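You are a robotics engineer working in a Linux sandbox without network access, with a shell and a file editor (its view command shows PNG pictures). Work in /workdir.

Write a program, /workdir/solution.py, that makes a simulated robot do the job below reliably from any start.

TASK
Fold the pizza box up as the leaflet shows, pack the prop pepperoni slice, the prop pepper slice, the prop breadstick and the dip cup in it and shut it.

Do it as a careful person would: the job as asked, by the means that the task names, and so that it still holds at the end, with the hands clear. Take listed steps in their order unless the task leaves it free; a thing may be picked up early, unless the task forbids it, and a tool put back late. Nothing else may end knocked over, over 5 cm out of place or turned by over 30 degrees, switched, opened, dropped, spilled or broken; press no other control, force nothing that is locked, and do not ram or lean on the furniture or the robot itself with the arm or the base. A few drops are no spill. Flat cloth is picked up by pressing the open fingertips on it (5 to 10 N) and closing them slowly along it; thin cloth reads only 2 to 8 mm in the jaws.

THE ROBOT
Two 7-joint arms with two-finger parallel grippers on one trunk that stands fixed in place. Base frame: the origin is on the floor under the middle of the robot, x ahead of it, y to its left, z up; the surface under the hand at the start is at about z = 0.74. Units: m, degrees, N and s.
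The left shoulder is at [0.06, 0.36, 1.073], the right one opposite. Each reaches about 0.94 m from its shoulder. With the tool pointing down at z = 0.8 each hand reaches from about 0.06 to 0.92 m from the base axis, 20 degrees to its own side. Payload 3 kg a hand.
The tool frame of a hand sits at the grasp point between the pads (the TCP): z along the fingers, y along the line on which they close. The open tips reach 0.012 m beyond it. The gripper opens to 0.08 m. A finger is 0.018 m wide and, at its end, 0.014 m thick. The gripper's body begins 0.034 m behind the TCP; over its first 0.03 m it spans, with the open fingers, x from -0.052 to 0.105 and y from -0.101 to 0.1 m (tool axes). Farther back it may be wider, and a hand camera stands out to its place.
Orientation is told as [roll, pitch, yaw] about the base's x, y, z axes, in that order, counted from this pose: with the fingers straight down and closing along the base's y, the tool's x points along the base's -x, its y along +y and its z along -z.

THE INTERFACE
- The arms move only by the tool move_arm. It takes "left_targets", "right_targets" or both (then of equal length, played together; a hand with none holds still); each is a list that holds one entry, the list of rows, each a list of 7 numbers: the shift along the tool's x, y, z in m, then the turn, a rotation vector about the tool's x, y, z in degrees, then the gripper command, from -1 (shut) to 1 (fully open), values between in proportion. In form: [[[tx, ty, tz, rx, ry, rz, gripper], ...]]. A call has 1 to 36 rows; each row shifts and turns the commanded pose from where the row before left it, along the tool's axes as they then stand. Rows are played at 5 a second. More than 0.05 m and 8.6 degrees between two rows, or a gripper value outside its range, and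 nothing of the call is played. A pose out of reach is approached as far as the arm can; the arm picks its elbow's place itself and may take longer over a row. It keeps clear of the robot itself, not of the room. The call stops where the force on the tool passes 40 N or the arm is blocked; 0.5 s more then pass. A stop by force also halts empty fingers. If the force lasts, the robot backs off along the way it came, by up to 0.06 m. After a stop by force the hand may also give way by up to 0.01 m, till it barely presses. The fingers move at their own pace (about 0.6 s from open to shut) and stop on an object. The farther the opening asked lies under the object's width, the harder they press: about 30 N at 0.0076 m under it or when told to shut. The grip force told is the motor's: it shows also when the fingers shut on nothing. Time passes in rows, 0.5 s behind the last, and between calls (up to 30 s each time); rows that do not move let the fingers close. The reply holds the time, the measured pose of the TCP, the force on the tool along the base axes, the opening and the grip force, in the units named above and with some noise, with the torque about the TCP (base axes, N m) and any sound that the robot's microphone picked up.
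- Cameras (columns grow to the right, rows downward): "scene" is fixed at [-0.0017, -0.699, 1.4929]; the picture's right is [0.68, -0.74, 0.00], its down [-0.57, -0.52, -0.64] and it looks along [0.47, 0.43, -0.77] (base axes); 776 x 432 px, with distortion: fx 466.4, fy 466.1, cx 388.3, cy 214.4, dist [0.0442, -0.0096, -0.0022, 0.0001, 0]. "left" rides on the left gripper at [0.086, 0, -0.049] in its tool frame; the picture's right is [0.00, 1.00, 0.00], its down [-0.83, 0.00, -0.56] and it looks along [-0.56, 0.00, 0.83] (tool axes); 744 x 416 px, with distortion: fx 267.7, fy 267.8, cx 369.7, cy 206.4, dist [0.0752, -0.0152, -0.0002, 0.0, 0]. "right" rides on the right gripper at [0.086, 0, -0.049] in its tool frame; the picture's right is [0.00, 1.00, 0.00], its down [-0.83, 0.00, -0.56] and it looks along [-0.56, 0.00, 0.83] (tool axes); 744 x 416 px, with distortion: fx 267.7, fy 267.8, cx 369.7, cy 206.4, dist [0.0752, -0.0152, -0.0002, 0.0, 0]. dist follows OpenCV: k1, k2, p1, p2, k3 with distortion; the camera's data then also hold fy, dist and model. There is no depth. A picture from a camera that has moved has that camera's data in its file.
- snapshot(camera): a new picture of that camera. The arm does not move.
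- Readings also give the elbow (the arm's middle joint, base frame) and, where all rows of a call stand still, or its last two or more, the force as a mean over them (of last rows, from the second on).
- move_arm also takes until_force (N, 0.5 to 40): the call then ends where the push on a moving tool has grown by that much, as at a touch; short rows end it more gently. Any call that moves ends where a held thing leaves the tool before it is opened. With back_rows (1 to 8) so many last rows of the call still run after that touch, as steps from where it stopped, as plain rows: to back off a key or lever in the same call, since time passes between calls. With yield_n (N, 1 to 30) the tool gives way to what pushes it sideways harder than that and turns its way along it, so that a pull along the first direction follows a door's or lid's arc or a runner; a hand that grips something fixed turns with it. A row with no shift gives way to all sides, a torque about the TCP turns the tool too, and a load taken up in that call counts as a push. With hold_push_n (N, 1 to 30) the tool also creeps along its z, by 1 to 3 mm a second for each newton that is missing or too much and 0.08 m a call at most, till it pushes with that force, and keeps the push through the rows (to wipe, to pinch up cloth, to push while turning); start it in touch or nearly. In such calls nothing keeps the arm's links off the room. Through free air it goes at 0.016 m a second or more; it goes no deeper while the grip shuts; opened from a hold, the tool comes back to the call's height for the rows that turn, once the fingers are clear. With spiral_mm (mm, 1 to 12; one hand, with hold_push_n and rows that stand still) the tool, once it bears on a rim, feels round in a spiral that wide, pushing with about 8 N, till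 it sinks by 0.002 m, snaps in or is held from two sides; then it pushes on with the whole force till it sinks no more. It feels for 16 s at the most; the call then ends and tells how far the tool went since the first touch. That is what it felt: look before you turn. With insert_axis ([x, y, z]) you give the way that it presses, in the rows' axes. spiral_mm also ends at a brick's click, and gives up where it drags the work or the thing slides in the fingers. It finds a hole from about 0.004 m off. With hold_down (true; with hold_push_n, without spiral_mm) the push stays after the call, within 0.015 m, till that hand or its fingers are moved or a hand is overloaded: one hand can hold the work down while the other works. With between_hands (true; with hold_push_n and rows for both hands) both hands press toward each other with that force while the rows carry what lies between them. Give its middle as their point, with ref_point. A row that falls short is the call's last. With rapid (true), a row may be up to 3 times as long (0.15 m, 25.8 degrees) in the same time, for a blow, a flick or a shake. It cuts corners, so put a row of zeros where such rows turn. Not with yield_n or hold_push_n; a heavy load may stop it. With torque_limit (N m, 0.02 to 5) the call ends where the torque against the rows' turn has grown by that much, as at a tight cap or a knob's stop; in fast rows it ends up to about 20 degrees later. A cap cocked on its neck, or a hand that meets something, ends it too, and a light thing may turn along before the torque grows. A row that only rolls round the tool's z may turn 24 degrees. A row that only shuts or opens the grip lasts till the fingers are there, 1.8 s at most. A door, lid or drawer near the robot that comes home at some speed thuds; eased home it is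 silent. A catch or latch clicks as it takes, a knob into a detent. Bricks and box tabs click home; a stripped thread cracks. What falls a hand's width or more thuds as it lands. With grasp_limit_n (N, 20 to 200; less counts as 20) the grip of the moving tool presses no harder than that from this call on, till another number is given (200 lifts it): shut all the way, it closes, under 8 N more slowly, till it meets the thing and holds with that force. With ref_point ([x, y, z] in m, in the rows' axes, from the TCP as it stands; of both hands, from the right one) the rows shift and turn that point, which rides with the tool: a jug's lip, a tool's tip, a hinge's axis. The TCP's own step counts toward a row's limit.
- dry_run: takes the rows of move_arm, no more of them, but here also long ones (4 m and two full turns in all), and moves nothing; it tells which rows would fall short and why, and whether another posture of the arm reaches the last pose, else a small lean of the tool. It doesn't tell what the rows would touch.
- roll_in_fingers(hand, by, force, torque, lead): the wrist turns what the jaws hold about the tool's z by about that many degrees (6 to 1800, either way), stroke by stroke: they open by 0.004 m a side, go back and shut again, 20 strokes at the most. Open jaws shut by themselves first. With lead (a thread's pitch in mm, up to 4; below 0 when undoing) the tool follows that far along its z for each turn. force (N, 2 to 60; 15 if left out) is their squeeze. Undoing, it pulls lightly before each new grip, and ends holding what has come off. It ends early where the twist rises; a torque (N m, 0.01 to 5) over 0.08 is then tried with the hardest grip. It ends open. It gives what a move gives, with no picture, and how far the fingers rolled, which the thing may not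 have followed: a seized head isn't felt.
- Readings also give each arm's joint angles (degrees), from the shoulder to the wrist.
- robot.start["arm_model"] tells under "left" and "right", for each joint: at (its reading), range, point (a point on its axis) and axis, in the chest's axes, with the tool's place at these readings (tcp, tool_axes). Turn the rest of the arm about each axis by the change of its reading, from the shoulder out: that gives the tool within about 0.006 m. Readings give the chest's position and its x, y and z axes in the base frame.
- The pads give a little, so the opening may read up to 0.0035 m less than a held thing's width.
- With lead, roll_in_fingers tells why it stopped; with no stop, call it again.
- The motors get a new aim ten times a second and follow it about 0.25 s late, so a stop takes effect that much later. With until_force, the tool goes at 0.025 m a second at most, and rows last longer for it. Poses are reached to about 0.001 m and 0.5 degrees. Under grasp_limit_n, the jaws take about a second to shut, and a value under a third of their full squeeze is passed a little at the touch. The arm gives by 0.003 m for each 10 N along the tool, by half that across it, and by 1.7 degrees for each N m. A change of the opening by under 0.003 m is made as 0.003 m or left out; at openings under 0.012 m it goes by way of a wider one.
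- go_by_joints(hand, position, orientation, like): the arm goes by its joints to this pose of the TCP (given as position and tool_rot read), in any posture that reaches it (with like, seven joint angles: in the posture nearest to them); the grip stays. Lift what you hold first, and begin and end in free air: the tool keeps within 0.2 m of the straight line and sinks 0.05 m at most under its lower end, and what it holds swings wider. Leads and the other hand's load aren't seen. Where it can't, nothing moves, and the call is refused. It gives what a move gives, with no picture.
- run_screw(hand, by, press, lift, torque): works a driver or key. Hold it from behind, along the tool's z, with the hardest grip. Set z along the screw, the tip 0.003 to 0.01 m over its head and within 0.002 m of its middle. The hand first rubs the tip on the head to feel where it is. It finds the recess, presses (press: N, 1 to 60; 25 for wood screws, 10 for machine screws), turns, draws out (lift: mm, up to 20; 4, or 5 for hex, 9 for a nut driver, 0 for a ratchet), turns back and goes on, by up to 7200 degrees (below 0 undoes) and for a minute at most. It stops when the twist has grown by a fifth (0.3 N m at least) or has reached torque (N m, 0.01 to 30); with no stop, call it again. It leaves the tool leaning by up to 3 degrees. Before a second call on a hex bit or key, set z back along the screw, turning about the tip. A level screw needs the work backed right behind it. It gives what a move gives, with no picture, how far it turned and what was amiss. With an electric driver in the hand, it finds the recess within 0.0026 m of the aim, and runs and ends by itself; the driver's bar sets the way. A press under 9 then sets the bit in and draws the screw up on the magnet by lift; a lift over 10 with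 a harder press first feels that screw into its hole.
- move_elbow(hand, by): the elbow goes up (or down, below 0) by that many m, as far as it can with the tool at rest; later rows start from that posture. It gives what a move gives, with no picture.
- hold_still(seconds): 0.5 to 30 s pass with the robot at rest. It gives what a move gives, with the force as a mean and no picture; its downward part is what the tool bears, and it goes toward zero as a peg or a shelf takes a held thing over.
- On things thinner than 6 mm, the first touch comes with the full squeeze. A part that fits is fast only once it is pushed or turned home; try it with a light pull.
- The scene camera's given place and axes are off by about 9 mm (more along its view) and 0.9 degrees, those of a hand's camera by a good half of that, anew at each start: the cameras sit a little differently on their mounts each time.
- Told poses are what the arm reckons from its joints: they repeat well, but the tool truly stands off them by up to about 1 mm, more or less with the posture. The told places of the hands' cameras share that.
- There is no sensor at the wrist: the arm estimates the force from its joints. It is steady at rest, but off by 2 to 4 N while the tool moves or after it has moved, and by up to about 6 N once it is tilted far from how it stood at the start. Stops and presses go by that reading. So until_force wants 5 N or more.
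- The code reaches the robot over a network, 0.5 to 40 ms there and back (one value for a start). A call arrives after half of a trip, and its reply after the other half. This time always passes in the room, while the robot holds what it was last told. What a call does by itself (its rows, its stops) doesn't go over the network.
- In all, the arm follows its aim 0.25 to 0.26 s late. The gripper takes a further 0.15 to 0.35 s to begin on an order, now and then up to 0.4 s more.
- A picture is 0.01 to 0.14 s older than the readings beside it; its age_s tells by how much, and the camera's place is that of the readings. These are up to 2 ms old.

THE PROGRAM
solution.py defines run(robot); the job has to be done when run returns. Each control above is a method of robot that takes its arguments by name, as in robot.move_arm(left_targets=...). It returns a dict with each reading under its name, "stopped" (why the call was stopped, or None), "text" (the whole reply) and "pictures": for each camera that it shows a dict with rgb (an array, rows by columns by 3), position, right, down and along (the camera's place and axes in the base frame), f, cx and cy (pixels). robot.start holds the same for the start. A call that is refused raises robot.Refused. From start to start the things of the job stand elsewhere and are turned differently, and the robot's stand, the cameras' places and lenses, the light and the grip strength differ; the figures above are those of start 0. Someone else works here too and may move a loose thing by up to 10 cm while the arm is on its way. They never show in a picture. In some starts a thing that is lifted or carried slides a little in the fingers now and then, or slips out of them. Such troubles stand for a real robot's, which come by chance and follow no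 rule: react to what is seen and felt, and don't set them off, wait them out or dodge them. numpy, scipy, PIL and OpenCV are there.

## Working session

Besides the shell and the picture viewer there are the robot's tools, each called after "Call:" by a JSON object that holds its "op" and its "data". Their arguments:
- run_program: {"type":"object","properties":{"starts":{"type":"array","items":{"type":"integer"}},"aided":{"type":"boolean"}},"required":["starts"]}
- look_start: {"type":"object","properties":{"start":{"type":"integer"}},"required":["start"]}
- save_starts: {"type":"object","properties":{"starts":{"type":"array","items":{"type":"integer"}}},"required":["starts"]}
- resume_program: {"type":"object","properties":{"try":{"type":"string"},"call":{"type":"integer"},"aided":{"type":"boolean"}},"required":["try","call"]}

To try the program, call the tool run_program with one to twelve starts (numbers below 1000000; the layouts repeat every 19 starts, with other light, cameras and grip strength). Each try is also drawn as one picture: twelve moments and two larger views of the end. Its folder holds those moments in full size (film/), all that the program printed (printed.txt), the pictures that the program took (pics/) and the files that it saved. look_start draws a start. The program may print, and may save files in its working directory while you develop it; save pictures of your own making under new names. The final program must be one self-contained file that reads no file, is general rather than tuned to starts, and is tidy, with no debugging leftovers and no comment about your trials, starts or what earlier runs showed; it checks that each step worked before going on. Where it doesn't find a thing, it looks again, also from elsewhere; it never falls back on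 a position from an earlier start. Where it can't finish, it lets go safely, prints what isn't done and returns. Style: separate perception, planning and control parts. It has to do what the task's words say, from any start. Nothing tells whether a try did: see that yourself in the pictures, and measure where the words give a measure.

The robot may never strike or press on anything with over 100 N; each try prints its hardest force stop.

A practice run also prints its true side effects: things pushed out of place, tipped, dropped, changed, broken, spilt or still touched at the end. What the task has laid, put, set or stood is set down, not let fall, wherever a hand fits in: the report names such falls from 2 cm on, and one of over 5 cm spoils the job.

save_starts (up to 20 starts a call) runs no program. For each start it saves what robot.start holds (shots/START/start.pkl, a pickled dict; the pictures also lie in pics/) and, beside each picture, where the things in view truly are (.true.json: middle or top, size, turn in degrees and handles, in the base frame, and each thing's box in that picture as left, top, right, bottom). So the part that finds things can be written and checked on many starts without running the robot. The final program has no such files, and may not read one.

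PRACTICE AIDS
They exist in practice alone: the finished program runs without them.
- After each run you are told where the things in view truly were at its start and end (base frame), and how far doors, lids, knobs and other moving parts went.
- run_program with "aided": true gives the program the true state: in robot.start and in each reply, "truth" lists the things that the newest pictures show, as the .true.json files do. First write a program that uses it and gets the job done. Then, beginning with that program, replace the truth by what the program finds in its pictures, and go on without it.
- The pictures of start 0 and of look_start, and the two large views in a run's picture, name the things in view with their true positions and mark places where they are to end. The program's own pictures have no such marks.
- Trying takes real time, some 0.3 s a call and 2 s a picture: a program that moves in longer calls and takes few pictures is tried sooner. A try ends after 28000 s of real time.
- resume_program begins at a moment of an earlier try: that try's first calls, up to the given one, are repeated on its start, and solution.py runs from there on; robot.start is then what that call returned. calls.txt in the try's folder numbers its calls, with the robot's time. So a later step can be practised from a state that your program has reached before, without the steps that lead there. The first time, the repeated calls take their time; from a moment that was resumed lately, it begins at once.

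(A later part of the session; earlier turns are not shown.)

```bash
cd /workdir; cat src/d_control.py
```

```text
# ======================================================================================
# Control
# ======================================================================================

class Arms:
    """Moves the hands along paths of poses, and keeps their readings."""

    def __init__(self, robot):
        self.robot, self.reading = robot, robot.start
        self.command = {hand: self.measured(hand) for hand in HANDS}
        self.mounts = np.zeros((len(HANDS), 6))
        self.clicks = 0

    def measured(self, hand):
        axes = Rotation.from_euler('xyz', self.reading[f'{hand}_tool_rot'], degrees=True).as_matrix() @ DOWN
        return Pose(np.array(self.reading[f'{hand}_position']) * 1000 - TABLE_ORIGIN, axes,
                    self.reading[f'{hand}_gripper_width'] * 1000)

    def support(self, hand):
        """The upward force on a hand."""
        return self.reading[f'{hand}_force'][2]

    def sync(self, hand):
        """Count the next moves from where the hand is measured to be. For free air only."""
        self.command[hand] = self.measured(hand)._replace(opening=self.command[hand].opening)

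    def view(self, hand):
        picture = self.robot.snapshot(camera=hand)['pictures'][hand]
        return View(hand, picture, self.mounts[HANDS.index(hand)], finger_shapes(self.measured(hand), 6))

    def rows(self, hand, path, step, swing):
        """The rows that take a hand along a path, and the pose in which they leave it."""
        at, rows, path = self.command[hand], [], list(path)
        while path:
            goal = path.pop(0)
            if goal.opening is None:
                goal = goal._replace(opening=at.opening)
            yaws = hand_yaw(hand, at.axes), hand_yaw(hand, goal.axes)
            if abs(yaws[0] - yaws[1]) > 120:
                path.insert(0, goal)
                goal = Pose((at.position + goal.position) / 2, hand_axes(np.mean(yaws)), goal.opening)
            shift = goal.position - at.position
            spin = Rotation.from_matrix(at.axes.T @ goal.axes).as_rotvec(degrees=True)
            count = max(1, int(np.ceil(max(np.linalg.norm(shift) / step, np.linalg.norm(spin) / swing) - 1e-6)))
            for done in range(count):
                axes = at.axes @ Rotation.from_rotvec(spin * done / count, degrees=True).as_matrix()
                rows.append([*(shift @ axes / count / 1000), *(spin / count), np.clip(goal.opening / 40 - 1, -1, 1)])
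            at = goal
        return rows, at

    def move_both(self, paths, step=45.0, swing=8.0, **options):
        """Play a path for each hand named; raises Setback where a hand is stopped or falls short."""
        plans = {hand: self.rows(hand, path, step, swing) for hand, path in paths.items()}
        length = max(len(rows) for rows, _ in plans.values())
        for rows, _ in plans.values():
            rows += [[0.0] * 6 + rows[-1][6:]] * (length - len(rows))
        for first in range(0, length, 36):
            targets = {f'{hand}_targets': [np.array(rows[first:first + 36]).tolist()]
                       for hand, (rows, _) in plans.items()}
            try:
                self.take(self.robot.move_arm(**targets, **options))
            except self.robot.Refused as refusal:
                self.halt({})
                raise Setback(f'a move was refused: {refusal}') from refusal
            if self.reading['stopped'] or 'out of reach' in self.reading['text']:
                self.halt({hand: (rows[first][6] + 1) * 40 for hand, (rows, _) in plans.items()})
                raise Setback(self.reading['stopped'] or 'a pose was out of reach')
        self.command.update({hand: end for hand, (_, end) in plans.items()})

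    def halt(self, openings):
        for hand in HANDS:
            self.command[hand] = self.measured(hand)._replace(opening=openings.get(hand, self.command[hand].opening))

    def take(self, reading):
        self.reading = reading
        self.clicks += sum(line.count('click') for line in reading['text'].splitlines() if 'heard' in line)

    def move(self, hand, path, step=45.0, swing=8.0, **options):
        self.move_both({hand: path}, step, swing, **options)

    def touch(self, hand, path, step, force=6):
        """Follow a path until the hand meets something."""
        try:
            self.move(hand, path, step, until_force=force)
        except Setback:
            if not self.reading['stopped']:
                raise

    def swing(self, hand, pose):
        """Go to an upright pose by the joints, in a plain posture. For free air only."""
        try:
            self.take(self.robot.go_by_joints(
                hand=hand, position=((pose.position + TABLE_ORIGIN) / 1000).tolist(),
                orientation=Rotation.from_matrix(pose.axes @ DOWN).as_euler('xyz', degrees=True).tolist(),
                like=plain_posture(hand, pose)))
        except self.robot.Refused:
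            pass
        self.sync(hand)

    def is_twisted(self, hand):
        """Have the upper arm and the forearm rolled out of the plain posture, as they do by and by?"""
        joints = self.reading[f'{hand}_joint angles']
        return max(abs(joints[2]), abs(joints[4])) > 20

    def grip(self, hand, opening, rows=4, **options):
        """Set the fingers with the hand at rest; returns the opening they reach."""
        self.move(hand, [self.command[hand]._replace(opening=opening)] * rows, **options)
        return self.measured(hand).opening

    def wait(self, seconds):
        self.take(self.robot.hold_still(seconds=seconds))

    def lift(self, hand, height=HOVER):
        """Take the load off a hand and raise it straight up."""
        self.move(hand, [shifted(self.measured(hand), 4 * Z)._replace(opening=None),
                         hovering(self.command[hand], height)])


CREASE_SET = 10         # seconds for which a fold is held, so that the crease takes it
FIRM, GENTLE = 200, 20  # limits of the grip


class Hands:
    """The things the hands can do. Each starts and ends with the hands above the work."""

    def __init__(self, arms):
        self.arms, self.table = arms, None
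        self.pressing = {}      # by hand: the shift that takes it off the panel it bends
        self.holding = {}       # by hand: the opening that lets go of the wall it grips
        self.laden = {}         # by hand: the pose at which it can set down the prop it carries

    # --- Getting about

    def go(self, poses, box):
        """Bring both hands to poses of their own: first up, then apart, then over."""
        arms, apart = self.arms, {}
        poses = {hand: at_ease(hand, pose) for hand, pose in poses.items()}
        for hand, goal in poses.items():
            at, out = hovering(arms.command[hand]), OUTWARD[hand] * box.axes[:, 1]
            further = max(0, (goal.position - at.position) @ out)
            apart[hand] = [at] + [at_ease(hand, upright(hand, shifted(at, by * out)))
                                  for by in (min(further, 100), further)]
        try:
            for stage in (slice(0, 1), slice(1, 3)):
                arms.move_both({hand: path[stage] for hand, path in apart.items()})
            arms.move_both({hand: [goal, goal] for hand, goal in poses.items()})
            astray = [hand for hand in poses if arms.is_twisted(hand)]
        except Setback:
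            self.back_off()
            astray = poses
        for hand in astray:
            arms.swing(hand, poses[hand])

    def line_up(self, box, poses):
        """Turn each hand to the yaw of its pose well out on its own side of it, at hovering height."""
        beside = {}
        for hand, pose in poses.items():
            v = OUTWARD[hand] * box.from_table(pose.position)[1]
            out = max(120, (140 if hand == 'left' else 260) - v) * OUTWARD[hand] * box.axes[:, 1]
            beside[hand] = [at_ease(hand, upright(hand, shifted(hovering(pose, 150), out)))]
        self.arms.move_both(beside)

    def make_way(self, hand, path):
        """Take the other hand out to its own side if this one's path comes near it."""
        other = HANDS[1 - HANDS.index(hand)]
        y = self.arms.command[other].position[1]
        if min(OUTWARD[other] * (y - pose.position[1]) for pose in path) < 350:
            self.arms.move(other, [Pose(np.array([400, OUTWARD[other] * 540, 300]), hand_axes(0), None)])

    def hover(self, hand, pose, box):
        """Go above a pose, leaning only at the last, and make sure that the box has not moved meanwhile."""
        above = hovering(pose)
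        way = self.arms.command[hand].position - above.position
        near = shifted(above, way * 100 / max(100, np.linalg.norm(way)))
        self.arms.move(hand, [upright(hand, near), above, above])
        seen, share = fit_box([self.arms.view(hand)], box, reaches=(6, 4, 2))
        if share < 0.35 or np.linalg.norm((seen.pose - box.pose) * [1, 1, 3]) > 6:
            raise Setback('the box is not where it was seen')

    def back_off(self):
        """After a setback: set down or let go what is held, and draw the hands out."""
        for action in (self.ease_off, self.put_back, self.let_go, self.draw_out):
            for hand in HANDS:
                try:
                    action(hand)
                except Setback:
                    self.arms.wait(1)

    def ease_off(self, hand):
        if hand in self.pressing:
            self.arms.move(hand, [shifted(self.arms.command[hand], self.pressing.pop(hand))], 8)

    def put_back(self, hand):
        if hand in self.laden:
            pose, opening = self.laden.pop(hand)
            self.arms.move(hand, [hovering(self.arms.command[hand], 75), hovering(pose, 75)], 25)
            self.set_down(hand, pose, opening)

    def let_go(self, hand):
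        if hand in self.holding:
            self.arms.grip(hand, self.holding.pop(hand), grasp_limit_n=FIRM)

    def draw_out(self, hand):
        at = self.arms.measured(hand)._replace(opening=None)
        out = shifted(at, -50 * at.axes[:, 2])
        above = standoff(hovering(out), self.table) if self.table else hovering(out)
        self.arms.move(hand, [shifted(at, 3 * Z), out, hovering(out), above], 20)
        if OUTWARD[hand] * above.position[1] < 300:
            self.arms.move(hand, [shifted(above, 120 * OUTWARD[hand] * Y)])

    # --- Moving the box

    def push(self, hand, path, box):
        """Push the flat blank along, with the fingertips just clear of the table."""
        arms, start = self.arms, path[0]
        self.make_way(hand, path)
        arms.move(hand, [standoff(hovering(start), self.table)])
        self.hover(hand, start, box)
        arms.move(hand, [shifted(start, 20 * Z), shifted(start, 8 * Z)])
        arms.sync(hand)
        arms.touch(hand, [shifted(start, 3 * Z), shifted(start, -2.5 * Z)], 1)
        level = arms.measured(hand).position[2] - start.position[2]
        if level > 2.3:
            raise Setback('the fingers came down on something')
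        arms.move(hand, [shifted(start, (level + 2) * Z)])
        arms.sync(hand)
        arms.move(hand, [shifted(pose, (level + 0.6) * Z) for pose in path], 8, 3)
        back = shifted(path[-1], 5 * unit(path[-2].position - path[-1].position) + 3 * Z)
        arms.move(hand, [back, hovering(back), standoff(hovering(back), self.table)])

    def take_wall(self, box, name):
        """Grip a standing wall; returns the hand and its pose."""
        hand, pose = 'right' if name == 'near wall' else 'left', wall_grip(box, name)
        over = shifted(pose, -4.5 * box.axes[:, 0] * (name == 'near wall'))._replace(opening=32)
        self.hover(hand, over, box)
        self.holding[hand] = 32
        self.arms.move(hand, [over] + [pose._replace(opening=0)] * 5, grasp_limit_n=FIRM)
        return hand, pose

    def drag(self, box, name, goal):
        """Slide the box to a new pose by one of its walls."""
        hand, _ = self.take_wall(box, name)
        poses = [wall_grip(box.moved_to(box.pose + share * (goal - box.pose)), name) for share in (0.5, 1)]
        self.arms.move(hand, poses, 20, 3)
        self.let_go(hand)
        self.arms.lift(hand)

    # --- Folding

    def pin(self, box, pin, against=np.zeros(3), force=27.0):
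        """Press the card on the table, braced against a push that will come along against."""
        arms, hand, pose = self.arms, pin.hand, pin_pose(box, pin)
        self.hover(hand, pose, box)
        arms.move(hand, [shifted(pose, 10 * Z)])
        arms.sync(hand)
        down = 0.3 * unit((SHOULDERS[hand] - pose.position) * [1, 1, 0]) - Z
        arms.move(hand, [shifted(pose, 3 * Z), pose] + [shifted(pose, 10 * down)] * 2, 4)
        pressed = shifted(pose, (10 + np.clip((force - arms.support(hand)) / 2, -3, 7)) * down)
        arms.move(hand, [pressed, shifted(pressed, -2.5 * box.axes @ against)], 1.3)
        if arms.support(hand) < force / 2:
            raise Setback('the card is not pinned')

    def pry(self, hand, crease, bite):
        """Feel for the table and the panel's edge, and lift the edge so that it stays off the table."""
        arms, edge = self.arms, crease.fold.height
        arms.move(hand, [crease.pad(edge + 8, 8)])
        arms.sync(hand)
        arms.move(hand, [crease.pad(edge + 6, z) for z in (3, 1, -1.2)])
        level = crease.pad_offset(arms.measured(hand), edge, 0)[1]
        if level > 2.3:
            raise Setback('the finger came down on the card')
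        crease.move_by(0, level)
        for more in (0, 0.3, 0.8):
            arms.move(hand, [crease.pad(edge + s, -0.2) for s in (6, 4, 2, 1, 0, -1, -2, -3)])
            crease.move_by(crease.pad_offset(arms.measured(hand), edge, 0)[0] + 0.2, 0)
            up, away = crease.prying(bite + more)
            arms.move(hand, up)
            if np.linalg.norm(arms.measured(hand).position - up[-1].position) > 3:
                arms.wait(3)
                arms.move(hand, away + [crease.back(edge + 12, 30)._replace(opening=None)])
                arms.grip(hand, 0)
                return
            arms.move(hand, away + [crease.pad(edge + 8, 4)])
        raise Setback('the edge slips off the finger')

    def fold(self, box, name, more_bite, more_bend):
        """Lift a panel off the table if it lies flat, and bend it far enough to stay up.

        The right wrist works under the left forearm, so it goes down first and comes up last.
        """
        arms, fold, crease = self.arms, FOLDS[name], Crease(box, name)
        hand, bite, angle = fold.hand, fold.bite + more_bite, box.angles[name]
        ready = crease.pad(fold.height + 8, 20) if angle < 12 else crease.back(fold.height + 12, 30)
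        self.line_up(box, {hand: ready, fold.pin.hand: pin_pose(box, fold.pin)})
        if hand == 'right':
            self.hover(hand, ready, box)
            arms.move(hand, [ready])
        self.pin(box, fold.pin, -crease.outward)
        if hand == 'left':
            arms.move(hand, [hovering(ready)])
            arms.move(hand, [ready], 20)
        self.pressing[hand] = 25 * box.axes @ crease.outward
        if angle < 12:
            self.pry(hand, crease, bite)
        over, away = crease.bending(np.clip(angle - 4, 8, 60), bite - 1.5, fold.peak + more_bend)
        arms.move(hand, over)
        arms.wait(CREASE_SET)
        arms.move(hand, away)
        del self.pressing[hand]
        for hand in HANDS:
            arms.lift(hand)

    def fold_ears(self, box, end, names, more_bend):
        """Sweep the ears of one end in, far enough to stay across the tray."""
        arms, (hand, pin), peak = self.arms, EAR_HANDS[end], EAR_PEAK + more_bend
        self.line_up(box, {hand: ear_pose(box, names[0], 0, 18), pin.hand: pin_pose(box, pin)})
        self.pin(box, pin, force=25)
        for name in names:
            arms.move(hand, [ear_pose(box, name, 0, 18, rise) for rise in (HOVER - 15, 15, 0)])
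            arms.sync(hand)
            for angles in np.split(np.linspace(0, peak, 21), 3):
                arms.move(hand, [ear_pose(box, name, angle) for angle in angles])
            arms.wait(CREASE_SET)
            arms.move(hand, [ear_pose(box, name, angle) for angle in np.linspace(peak, 80, 8)[1:]]
                      + [ear_pose(box, name, 80, 6, rise) for rise in (0, 0, HOVER - 15)])
        arms.lift(pin.hand)

    def roll_front(self, box):
        """Stand the front wall up, roll the inner wall over the ears and push its tabs home."""
        arms = self.arms
        self.line_up(box, {'left': front_back(box, 115, HOVER, 0), 'right': wall_grip(box, 'near wall')})
        _, grip = self.take_wall(box, 'near wall')
        arms.move('right', [pitched(box, grip, -END_V, angle) for angle in (3, 6, 9, 11, 13)])
        arms.move('left', [front_back(box, v, z, 25) for v, z in ((235, 110), (222, 34), (187, 34))])
        arms.move('right', [pitched(box, grip, -END_V, angle) for angle in (11, 9, 7, 5, 3, 1.5, 0)])
        up, opening = front_raising(box)
        arms.move('left', up, 10)
        arms.move('left', opening)
        over, pinch = front_rolling(box)
        for pose in over:
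            arms.move('left', [pose], 6, 5)
        self.holding['left'] = 32
        for pose in pinch:
            arms.move('left', [pose] * 3, 6, 5)
        arms.move('left', [on_box(box, (0, 92, 15), hand_axes(0), 0)] * 4)
        arms.wait(2)
        arms.move('left', [on_box(box, (0, 93, 18), hand_axes(0))] * 4)
        self.let_go('left')
        arms.lift('left', 60)
        self.click_front(box)
        self.let_go('right')
        arms.lift('right')

    def click_front(self, box):
        """Pinch the doubled wall lightly and slide down it, which draws the tabs into their slots."""
        def pinch(z, opening=None):
            return on_box(box, (0, 93.2, z), hand_axes(0), opening)

        arms = self.arms
        arms.move('left', [pinch(60, 28), pinch(20)])
        arms.sync('left')
        self.holding['left'] = 28
        arms.move('left', [pinch(19, 0)] * 7, grasp_limit_n=GENTLE)
        for z in (16, 13, 10, 7):
            arms.move('left', [pinch(z)] * 2, 1)
        arms.move('left', [pinch(16)])
        self.let_go('left')
        arms.move('left', [pinch(80)] + [on_box(box, (0, 90, z), hand_axes(0), 0) for z in (80, 80, 80, 60)])
        arms.sync('left')
        arms.move('left', [on_box(box, (0, 90, 46), hand_axes(0))] * 2, 1.5)
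        arms.lift('left')

    def raise_lid(self, box):
        """Tip the box forward to get a hand under the lid, stand the lid up and ease it back."""
        arms = self.arms
        arms.move('right', [behind_lid(box, -400, 150, 55)])
        _, grip = self.take_wall(box, 'front wall')
        arms.move('left', [pitched(box, grip, 98, -angle) for angle in (3, 6, 9, 12, 15, 17)])
        arms.move('right', [behind_lid(box, v, z, 55) for v, z in ((-380, 130), (-350, 62), (-300, 62))])
        arms.move('left', [pitched(box, grip, 98, -angle) for angle in (12, 9, 6, 3, 1, 0)])
        arms.move('right', [lid_pose(box, *p) for p in (
            (25, 160, 55), (35, 160, 55), (45, 160, 50), (55, 160, 42), (65, 160, 35), (75, 155, 28),
            (90, 155, 20), (100, 150, 15), (110, 150, 10), (118, 150, 5))], 15)
        arms.wait(CREASE_SET)
        arms.move('right', [lid_pose(box, total, 150, lean) for total, lean in (
            (100, 15), (90, 20), (70, 30), (50, 45), (40, 50))], 20)
        arms.move('right', [behind_lid(box, -340, 150, 50), behind_lid(box, -380, 230, 20)])
        self.let_go('left')
        arms.lift('left')

    def shut_lid(self, box):
        """One hand brings the lid over; the other blocks the box, then steers the flap in."""
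        def pusher(total, reach=45):
            return lid_pose(box, total, reach, np.clip(175 - total, 5, 50), 7)

        arms = self.arms
        self.hover('left', before_front(box, 120, 90), box)
        arms.move('left', [before_front(box, v, z) for v, z in ((120, 90), (108, 48), (99.5, 46))])
        arms.move('right', [behind_lid(box, -380, 230, 20), behind_lid(box, -340, 150, 50), pusher(40, 150)])
        arms.move('right', [pusher(*p) for p in ((50, 150), (70, 140), (90, 120), (100, 100), (110, 80),
                                                 (120, 60), (130, 45))], 15)
        arms.move('right', [pusher(total) for total in (140, 146, 152, 158, 161)], 3)
        arms.move('left', [before_front(box, v, z) for v, z in ((112, 52), (112, 90), (78, 90))], 8)
        for total, v, z in ((164, 79, 80), (167, 80, 71), (170, 82, 69), (173, 85, 69)):
            arms.move_both({'right': [pusher(total)], 'left': [before_front(box, v, z)]}, 5)
        arms.move('left', [before_front(box, 115, 75), before_front(box, 170, 75)])
        for total in (178, 184, 188):
            arms.move('right', [pusher(total)], 2)
        arms.wait(CREASE_SET)
        arms.move('right', [pusher(178), pusher(170), behind_lid(box, -100, 200, 0)], 15)

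    # --- Moving the props

    def pick_up(self, grasp, height):
        """Take a prop from right above it and lift it so far."""
        arms, hand, pose = self.arms, grasp.hand, grasp.pose
        arms.move(hand, [hovering(pose), shifted(pose, 30 * Z)])
        arms.sync(hand)
        arms.move(hand, [pose], 6, until_force=9)
        self.holding[hand] = pose.opening
        if abs(arms.grip(hand, 0, 8, grasp_limit_n=GENTLE) - grasp.width + 2) > 6:
            raise Setback('the fingers did not close on the prop')
        del self.holding[hand]
        self.laden[hand] = (pose._replace(opening=None), pose.opening)
        self.carry(grasp, [shifted(pose, height * Z)._replace(opening=None)])

    def carry(self, grasp, path):
        try:
            self.arms.move(grasp.hand, path, 20, 6)
        finally:
            lost = self.arms.measured(grasp.hand).opening < grasp.width - 10
            if lost:
                del self.laden[grasp.hand]
        if lost:
            raise Setback('the prop slipped out')

    def set_down(self, hand, pose, opening):
        """Lower the held prop until it stands, and let go."""
        arms = self.arms
        arms.sync(hand)
        arms.touch(hand, [shifted(pose, 6 * Z), shifted(pose, -0.7 * Z)], 5, 7)
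        if arms.measured(hand).position[2] > pose.position[2] + 10:
            raise Setback('the prop met something on its way down')
        self.laden.pop(hand, None)
        arms.grip(hand, opening, 5)
        arms.move(hand, [hovering(arms.command[hand], 70), hovering(arms.command[hand])], 25, grasp_limit_n=FIRM)
```

```bash
cd /workdir; cat src/e_job.py; cat dev/hook.py; cat dev/build.py
```

```text
# ======================================================================================
# The job
# ======================================================================================

FRONT = ('front wall', 'wall top', 'inner wall')
FRONT_SHAPES = ((0, 0), (8, 8), (25, 25), (45, 45), (80, 10), (70, 70), (70, 108), (87, 93))
TRAY_LOCKED = dict.fromkeys(FRONT + ('near wall', 'far wall', 'near front ear', 'far front ear'), 89.5)
LEAST_ANGLE = {'wall': 74, 'ear': 72, 'flap': 70, 'wing': 88}


def guesses(crease):
    """The states of the panels beyond a crease among which a look chooses."""
    if crease == 'front wall':
        return [dict(zip(FRONT, (a, *shape))) for a in range(0, 100, 4) for shape in FRONT_SHAPES]
    if crease == 'back wall':
        return [{'back wall': min(90, 0.78 * total) + d, 'lid': total - min(90, 0.78 * total) - d}
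                for total in range(0, 188, 2) for d in (-20, -10, 0) if min(90, 0.78 * total) + d >= 0]
    return [{crease: a} for a in range(0, 130, 3)]


class Job:
    """Looks, decides what is to be done next, has it done and looks again."""

    def __init__(self, robot):
        self.arms = Arms(robot)
        self.hands = Hands(self.arms)
        self.box = self.table = self.places = None
        self.props, self.packed = {}, {}

    def steps(self):
        return [('find the blank and the props', self.survey),
                ('lay the blank out', self.lay_out),
                ('fold the side walls', self.fold_sides),
                ('fold the ears', self.fold_ears),
                ('fold the front wall', self.fold_front),
                ('fold the flap and the wings', self.fold_lid_rim),
                ('stand the lid up', self.raise_lid),
                ('pack the props', self.pack),
                ('shut the box', self.shut)]

    # --- Looking

    def views_from(self, poses):
        self.hands.go(poses, self.box or Box(0, 0, 0))
        return [self.arms.view(hand) for hand in poses]

    def props_in(self, views):
        grid = Grid((550, 50), 560, 1.5)
        return best_sightings(views, grid, self.box, self.table.edge_room(grid.points) > 4)

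    def survey(self):
        views = []
        for wide in (0, 1, -0.6):
            for poses in survey_poses(wide):
                views += self.views_from(poses)
            box = search_box(views[-6:], Box(550, -150, 0), 400, range(-180, 180, 6))
            self.arms.mounts[:] = 0
            box, share = fit_box(views, box, reaches=(16, 10, 6, 4, 3, 2), mounts=self.arms.mounts)
            if share > 0.55:
                self.box, self.table = box, Table(views, box)
                self.hands.table = self.table
                self.places, self.props = working_places(self.table), self.props_in(views)
                if len(self.props) == len(KINDS):
                    return
            views = views if share > 0.55 else []
        raise Unfinished('the blank or a prop is nowhere to be seen')

    def calibrate(self):
        views = [view for poses in calibration_poses(self.box) + [viewing_poses(self.box)]
                 for view in self.views_from(poses)]
        mounts = self.arms.mounts.copy()
        box, share = fit_box(views, self.box, reaches=(8, 5, 3, 2, 2), mounts=self.arms.mounts)
        if share < 0.65:
            self.arms.mounts[:] = mounts
            raise Setback('the close views of the blank do not agree')
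        self.box = box

    def look(self, *creases):
        """See where the box is now, and how these creases stand."""
        for higher in (0, 0, 60, 110):
            poses = {hand: shifted(pose, higher * Z) for hand, pose in viewing_poses(self.box).items()}
            views = self.views_from(poses)
            box, share = self.estimate(views, self.box, creases)
            if share < 0.6:
                found = search_box(views, box, 150 + higher, range(-48, 49, 4))
                found = fit_box(views, found, reaches=(16, 10, 6, 4))[0]
                box, share = max((box, share), self.estimate(views, found, creases), key=lambda e: e[1])
            if share > 0.45:
                moved = np.linalg.norm((box.pose - self.box.pose) * [1, 1, 3])
                self.box = box
                if moved < 50:
                    self.props.update({kind: prop for kind, prop in self.props_in(views[:1]).items()
                                       if kind not in self.packed})
                    return
        raise Unfinished('the box is not to be seen')

    @staticmethod
    def estimate(views, box, creases):
        box = fit_box(views, box, reaches=(10, 5, 3))[0]
        for crease in creases:
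            box = search_creases(views, box, crease, guesses(crease))
        return fit_box(views, box, [name for name in CREASES if abs(box.angles[name]) > 4], (4, 3, 2, 2))

    def find_prop(self, kind):
        """Look for a prop all over the table."""
        for wide in (0, 1, -0.6):
            found = self.props_in([view for poses in survey_poses(wide) for view in self.views_from(poses)])
            self.props.update({name: prop for name, prop in found.items() if name not in self.packed})
            if kind in found:
                return
        raise Unfinished(f'the {kind} is nowhere to be seen')

    # --- Trying

    def achieve(self, what, is_done, action, creases=(), tries=4):
        """Repeat an action, which is told the number of its try, until a look shows that it is done."""
        for attempt in range(tries):
            if is_done():
                return
            try:
                action(attempt)
            except Setback as setback:
                print(f'{what}: {setback}')
                self.hands.back_off()
            self.look(*creases)
        if not is_done():
            raise Unfinished(f'could not {what}')

    def stands(self, name):
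        return self.box.angles[name] > LEAST_ANGLE[name.split()[-1]]

    def front_is_rolled(self):
        return self.stands('front wall') and self.box.angles['wall top'] + self.box.angles['inner wall'] > 130

    # --- Keeping the box and the props where the hands can work

    def places_ahead(self):
        return self.places[2 if self.stands('near wing') else 1 if self.front_is_rolled() else 0:]

    def others(self, kind):
        return [prop for name, prop in {**self.props, **self.packed}.items() if name != kind]

    def approach(self, kind):
        """Go above a prop, look at it from there and plan its grasp."""
        for _ in range(4):
            prop = self.props[kind]
            grasp = plan_grasp(prop, self.box, self.others(kind), self.table)
            if grasp is None:
                raise Unfinished(f'no hand can get at the {kind}')
            above = hovering(grasp.pose)
            self.hands.make_way(grasp.hand, [above])
            self.arms.move(grasp.hand, [standoff(above, self.table), above, above])
            grid = Grid(prop.pose, 260, 1.2)
            seen = best_sightings([self.arms.view(grasp.hand)], grid, self.box, self.table.edge_room(grid.points) > 4)
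            self.props.update({name: p for name, p in seen.items() if name not in self.packed})
            if kind not in seen:
                self.find_prop(kind)
            elif np.linalg.norm(seen[kind].pose[:2] - prop.pose[:2]) < 12:
                again = plan_grasp(seen[kind], self.box, self.others(kind), self.table)
                if again and again.hand == grasp.hand:
                    return seen[kind], again
        raise Setback(f'the {kind} does not stay where it is seen')

    def park(self, kind, prop, grasp):
        room = working_room(self.box, self.places_ahead(), self.table.grid)
        pose = plan_parking(grasp, prop, self.others(kind), room, self.table)
        if pose is None:
            raise Unfinished(f'there is no room for the {kind}')
        goal = carried_to(grasp, prop, pose)
        height = 34 if max(self.box.angles.values()) < 10 else 64
        self.hands.pick_up(grasp, height)
        self.hands.carry(grasp, [standoff(self.arms.command[grasp.hand], self.table), shifted(goal, height * Z)])
        self.hands.set_down(grasp.hand, goal, min(OPEN, grasp.width + 14))
        self.props[kind] = prop._replace(pose=pose)

    def in_the_way(self):
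        """The props that lie in the working room."""
        grid = self.table.grid
        room = grid.distance(working_room(self.box, self.places_ahead(), grid))
        return [kind for kind, prop in self.props.items() if grid.look_up(room, prop_hull(prop)).min() < 4]

    def clear_room(self):
        def park_all(_):
            for kind in sorted(self.in_the_way(), key=lambda name: -self.props[name].pose[1]):
                self.park(kind, *self.approach(kind))

        self.achieve('clear the props away', lambda: not self.in_the_way(), park_all, tries=5)

    def keep_place(self):
        """Clear the working room, and bring the box to its place if it is not there."""
        def is_there():
            return np.all(np.abs(self.box.pose - goal) < [14, 18, 4])

        def bring(_):
            self.clear_room()
            if self.front_is_rolled() or self.stands('near wall'):
                self.hands.drag(self.box, 'front wall' if self.front_is_rolled() else 'near wall', goal)
                self.box = self.box.moved_to(goal)
                return
            push = plan_push(self.box, goal, self.table, self.props.values())
            if push is None:
                raise Unfinished('the blank cannot be pushed to where both hands reach it')
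            hand, path, expected = push
            self.hands.push(hand, path, self.box)
            self.box = expected

        goal = self.places_ahead()[0]
        self.clear_room()
        self.achieve('bring the box to its place', is_there, bring, tries=12)

    # --- The steps

    def lay_out(self):
        self.look()
        self.keep_place()
        calibrated = []
        self.achieve('measure the blank', lambda: calibrated, lambda _: calibrated.append(self.calibrate()))

    def fold(self, name):
        def action(attempt):
            self.keep_place()
            self.hands.fold(self.box, name, min(attempt, 2), 4 * attempt if self.box.angles[name] > 60 else 0)

        self.achieve(f'fold the {name}', lambda: self.stands(name), action, [name], tries=5)

    def fold_sides(self):
        self.fold('near wall')
        self.fold('far wall')

    def fold_ears(self):
        for end in ('front', 'back'):
            ears = [f'{side} {end} ear' for side in ('far', 'near')]

            def action(attempt):
                self.keep_place()
                self.hands.fold_ears(self.box, end, [ear for ear in ears if not self.stands(ear)], 5 * attempt)

            self.achieve(f'fold the {end} ears', lambda: all(map(self.stands, ears)), action, ears)

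    def fold_front(self):
        def action(_):
            if self.front_is_rolled():
                self.hands.line_up(self.box, {'left': wall_grip(self.box, 'front wall')})
                self.hands.hover('left', wall_grip(self.box, 'front wall'), self.box)
                self.hands.click_front(self.box)
            else:
                self.keep_place()
                self.hands.roll_front(self.box)
                self.box = self.box.folded(TRAY_LOCKED)

        self.achieve('lock the front wall', lambda: self.front_is_rolled() and self.arms.clicks >= 2, action,
                     ['near wall', 'far wall', 'front wall'])

    def fold_lid_rim(self):
        for name in ('flap', 'near wing', 'far wing'):
            self.fold(name)

    def lid_angle(self):
        return self.box.angles['back wall'] + self.box.angles['lid']

    def raise_lid(self):
        def action(_):
            self.keep_place()
            self.hands.raise_lid(self.box)
            self.box = self.box.folded({'back wall': 40, 'lid': 11})

        self.achieve('stand the lid up', lambda: self.lid_angle() > 40, action, ['back wall'])

    def pack(self):
        for kind in KINDS:
            def action(_):
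                prop, grasp = self.approach(kind)
                if not grasp.upright:
                    self.park(kind, prop, grasp)
                    return
                pose = slot_pose(grasp, prop, self.box)
                goal = carried_to(grasp, prop, pose, CARD)
                self.hands.pick_up(grasp, 64)
                self.hands.carry(grasp, [standoff(self.arms.command['left'], self.table), shifted(goal, 61 * Z)])
                self.hands.set_down('left', goal, grasp.width + 6)
                self.packed[kind] = self.props.pop(kind)._replace(pose=pose)

            self.achieve(f'pack the {kind}', lambda: kind in self.packed, action, tries=6)

    def shut(self):
        def action(_):
            self.hands.shut_lid(self.box)

        self.achieve('shut the lid', lambda: self.lid_angle() > 175, action, ['back wall'])


def run(robot):
    job = Job(robot)
    steps = job.steps()
    for done, (_, step) in enumerate(steps):
        try:
            step()
        except (Setback, Unfinished) as reason:
            job.hands.back_off()
            print(f'Stopped: {reason}. Not done: {", ".join(name for name, _ in steps[done:])}.')
            return
    print('The box is folded, packed and shut.')


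# ---- development hook ----
import pickle, time, traceback, os
np.set_printoptions(precision=1, suppress=True, linewidth=200)
TN={'left side':'far wall','right side':'near wall','left front ear':'far front ear','right front ear':'near front ear','left back ear':'far back ear','right back ear':'near back ear','front wall':'front wall','wall top':'wall top','inner wall':'inner wall','back wall':'back wall','lid':'lid','left lid wing':'far wing','right lid wing':'near wing','lid flap':'flap'}
AB=dict(zip(TN.values(),'FS NS FFE NFE FBE NBE Fr Top In Bk Lid FW NW Fl'.split()))
TP={'far wall':(91.5,0),'near wall':(-91.5,0),'front wall':(0,96.5),'back wall':(0,-96.5),'lid':(0,-147.5),'wall top':(0,147.7),'inner wall':(0,154.4),'flap':(0,-330),'far wing':(86.9,-239.5),'near wing':(-86.9,-239.5),
 'far back ear':(117.7,-93.2),'near back ear':(-117.7,-93.2),'far front ear':(117.7,93.2),'near front ear':(-117.7,93.2)}
class Spy:
    def __init__(s,r,n0=0):
        s.r=r; s.start=r.start; s.Refused=r.Refused; s.n=n0; s.th={}; s.ang=dict.fromkeys(CREASES,0.); s.log=[]; s.w={}; s.trace=[]; s.clock=0; s.told={}; s.aided='truth' in r.start
    def __getattr__(s,name):
        f=getattr(s.r,name)
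        def g(**kw):
            o=f(**kw); s.n+=1
            if name=='snapshot':
                for t in o.get('truth',[]):
                    s.th[t['name']]=t
                    if t['name'][10:] in TN and 'now' in t: s.ang[TN[t['name'][10:]]]=t['now']
                s.log.append((s.n,kw['camera'],o.get('truth'),dict(s.w)))
            else:
                s.clock=o.get('clock',s.clock); s.w={k:v for k,v in o.items() if k.startswith(('left_','right_'))}
                fr=[x for x in traceback.extract_stack()[:-1] if x.name not in ('touch','move','move_both','grip','wait','<module>')][-1]
                n=s.n; ch=''
                if s.aided and FULL:
                    for t in s.r.dry_run(left_targets=[[[0.]*7]]).get('truth',[]):
                        k=TN.get(t['name'][10:])
                        if k and 'now' in t:
                            s.ang[k]=t['now']
                            if abs(t['now']-s.told.get(k,0))>1.5: s.told[k]=t['now']; ch+=f" {AB[k]}={t['now']:.0f}"
                        elif 'centre' in t and (t['name']=='pizza box' or not t['name'].startswith(('pizza','leaf'))):
                            c=np.array([*(np.array(t['centre'])*1000-TABLE_ORIGIN),t.get('yaw',0)]); k=t['name'].replace('prop ','')[:9]
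                            if np.abs(wrap(c-s.told.get(k,0*c))).max()>1.5: s.told[k]=c; ch+=f" {k}{np.int32(np.round(c))}"
                    s.n+=1
                s.trace.append(f"{n} {fr.name}:{fr.lineno} t={s.clock:.0f} "+' '.join(f"{h[0]} {np.array(o[h+'_position'])*1000-TABLE_ORIGIN} F{np.array(o[h+'_force'])} w{o[h+'_gripper_width']*1000:.1f}" for h in HANDS)+' J'+' '.join(str(np.int32(np.round(o[h+'_joint angles']))).replace('  ',' ').replace('  ',' ') for h in HANDS)+ch+' '+' | '.join(l for l in o['text'].split('\n') if l.strip() and not l.startswith(('left_','right_','clock','chest','right joints','left joints','stops so far')))[:200])
            return o
        return g
    def true_box(s):
        b0=Box(0,0,0,s.ang); fr=b0.frames(); a=[];b=[]
        for n,t in s.th.items():
            k=TN.get(n[10:])
            if n=='pizza box': a.append((0,0)); b.append(t['centre'][:2])
            elif k and 'pivot' in t: R,o=fr[PANELS[k].parent]; a.append((R@[*TP[k],1.4]+o)[:2]); b.append(t['pivot'][:2])
        if len(a)<3: return None
        a=np.array(a,float); b=np.array(b)*1000; a0=a-a.mean(0); b0=b-b.mean(0)
        y=np.degrees(np.arctan2((a0[:,0]*b0[:,1]-a0[:,1]*b0[:,0]).sum(),(a0*b0).sum()))
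        return Box(*(b.mean(0)-turn(Z,y)[:2,:2]@a.mean(0)),y,s.ang)
def note(line): open('looks.txt','a').write(line+'\n')
def run(robot):
    st=pickle.load(open(RESUME,'rb')) if RESUME else None
    spy=Spy(robot,st['n'] if st else 0); t0=time.time()
    if st: spy.start=spy.hold_still(seconds=0.5); spy.ang=st['ang']
    job=Job(spy); cur=[0]; shown={}; shares=[]
    if st:
        job.arms.mounts[:]=st['mounts']; job.box=Box(*st['pose'],st['angles']); job.table=Table.__new__(Table); job.table.__dict__.update(st['table']); job.table.grid=Grid((550,-100),800,4.0)
        job.hands.table=job.table; job.places=working_places(job.table); job.props={k:Prop(*p) for k,p in st['props'].items()}; job.packed={k:Prop(*p) for k,p in st['packed'].items()}; job.arms.clicks=st['clicks']
        shown.update(job.box.angles)
    def save():
        tb={k:(np.float16(v) if k.startswith('from') else v) for k,v in job.table.__dict__.items() if k!='grid'}
        if not os.path.exists('table.pkl'): pickle.dump(tb,open('table.pkl','wb'))
        pickle.dump(dict(n=spy.n,ang=spy.ang,mounts=job.arms.mounts,pose=job.box.pose,angles=job.box.angles,props={k:tuple(p) for k,p in job.props.items()},packed={k:tuple(p) for k,p in job.packed.items()},clicks=job.arms.clicks,step=cur[0]),open(f'state_{spy.n}.pkl','wb'))
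    def report(tag):
        tb=spy.true_box(); b=job.box
        ch=[c for c in CREASES if abs(b.angles[c]-shown.get(c,0))>8 or (tb and abs(b.angles[c]-tb.angles[c])>12)]; shown.update({c:b.angles[c] for c in ch})
        line=f"#{spy.n} t{spy.clock:.0f} {tag} q{shares[-1] if shares else 0:.2f} {b.pose}"+(f" err{b.pose-tb.pose} " if tb else ' ')+' '.join(f"{AB[c]}={b.angles[c]:.0f}"+(f"/{tb.angles[c]:.0f}" if tb else '') for c in ch)
        note(line)
        save()
    look,est=job.look,job.estimate
    def estimate(*a):
        r=est(*a); shares.append(r[1]); return r
    def look2(*c,**k):
        spy.th={}; look(*c,**k); report('')
    job.look,job.estimate=look2,estimate
    park=job.park
    def park2(kind,prop,grasp):
        park(kind,prop,grasp); note(f'  park {kind[:9]} {prop.pose}->{job.props[kind].pose[:2]}'+('' if grasp.upright else f' {grasp.hand} lean w{grasp.width}'))
    job.park=park2
    bo=job.hands.back_off
    def bo2():
        note('   SETBACK '+spy.trace[-1][:400]); bo()
    job.hands.back_off=bo2
    ach=job.achieve
    job.achieve=lambda what,is_done,action,creases=(),tries=4: ach(what,is_done,action,creases,min(tries,TRIES) if creases else tries)
    PATCH(job,spy)
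    steps=job.steps()
    try:
        for i,(name,step) in enumerate(steps):
            if st and i<st['step']: continue
            cur[0]=i; step(); cur[0]=i+1
            if i<2: report(name[:4]+f' mounts {job.arms.mounts.ravel()}'*(i==1)+f' places {job.places[0][0]}'*(i==0))
            else: save()
            if i==STOP: break
        else: print('ALL DONE')
    except (Setback,Unfinished) as e:
        print('STOPPED',name,':',e); job.hands.back_off()
    except SystemExit: pass
    except Exception: print(traceback.format_exc()[-1200:])
    print(f'clicks {job.arms.clicks} cpu {time.process_time():.0f} real {time.time()-t0:.0f}s')
    open('trace.txt','w').write('\n'.join(spy.trace)); pickle.dump(spy.log,open('truth.pkl','wb'))
def PATCH(job,spy): pass
#!/usr/bin/env python
"""build.py final | build.py dev [stop=N] [resume=RUN:N] [patch=file]"""
import sys,glob,pickle,zlib,base64,os
src=''.join(open(f).read() for f in sorted(glob.glob('/workdir/src/*.py')))
if sys.argv[1]=='dev':
    o=dict(a.split('=') for a in sys.argv[2:])
    hook=open('/workdir/dev/hook.py').read(); res='None'
    if 'resume' in o:
        r,*k,n=o['resume'].split(':'); d=glob.glob(f'/workdir/runs/{r}_start{k[0] if k else "*"}')[0]
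        st=pickle.load(open(f'{d}/state_{n}.pkl','rb')); st['table']=pickle.load(open(f'{d}/table.pkl','rb'))
        res=repr(base64.b64encode(zlib.compress(pickle.dumps(st))).decode()); print(os.path.basename(d),n,'step',st['step'])
    hook=hook.replace("pickle.load(open(RESUME,'rb'))","pickle.loads(__import__('zlib').decompress(__import__('base64').b64decode(RESUME)))")
    src+=hook+f"STOP={o.get('stop',99)}\nTRIES={o.get('tries',99)}\nFULL={o.get('full',1)}\n"+(open('/workdir/dev/'+o['patch']).read() if 'patch' in o else '')+f"\nRESUME={res}\n"
compile(src,'solution.py','exec'); open('/workdir/solution.py','w').write(src); print(src.count('\n'),'lines')
```

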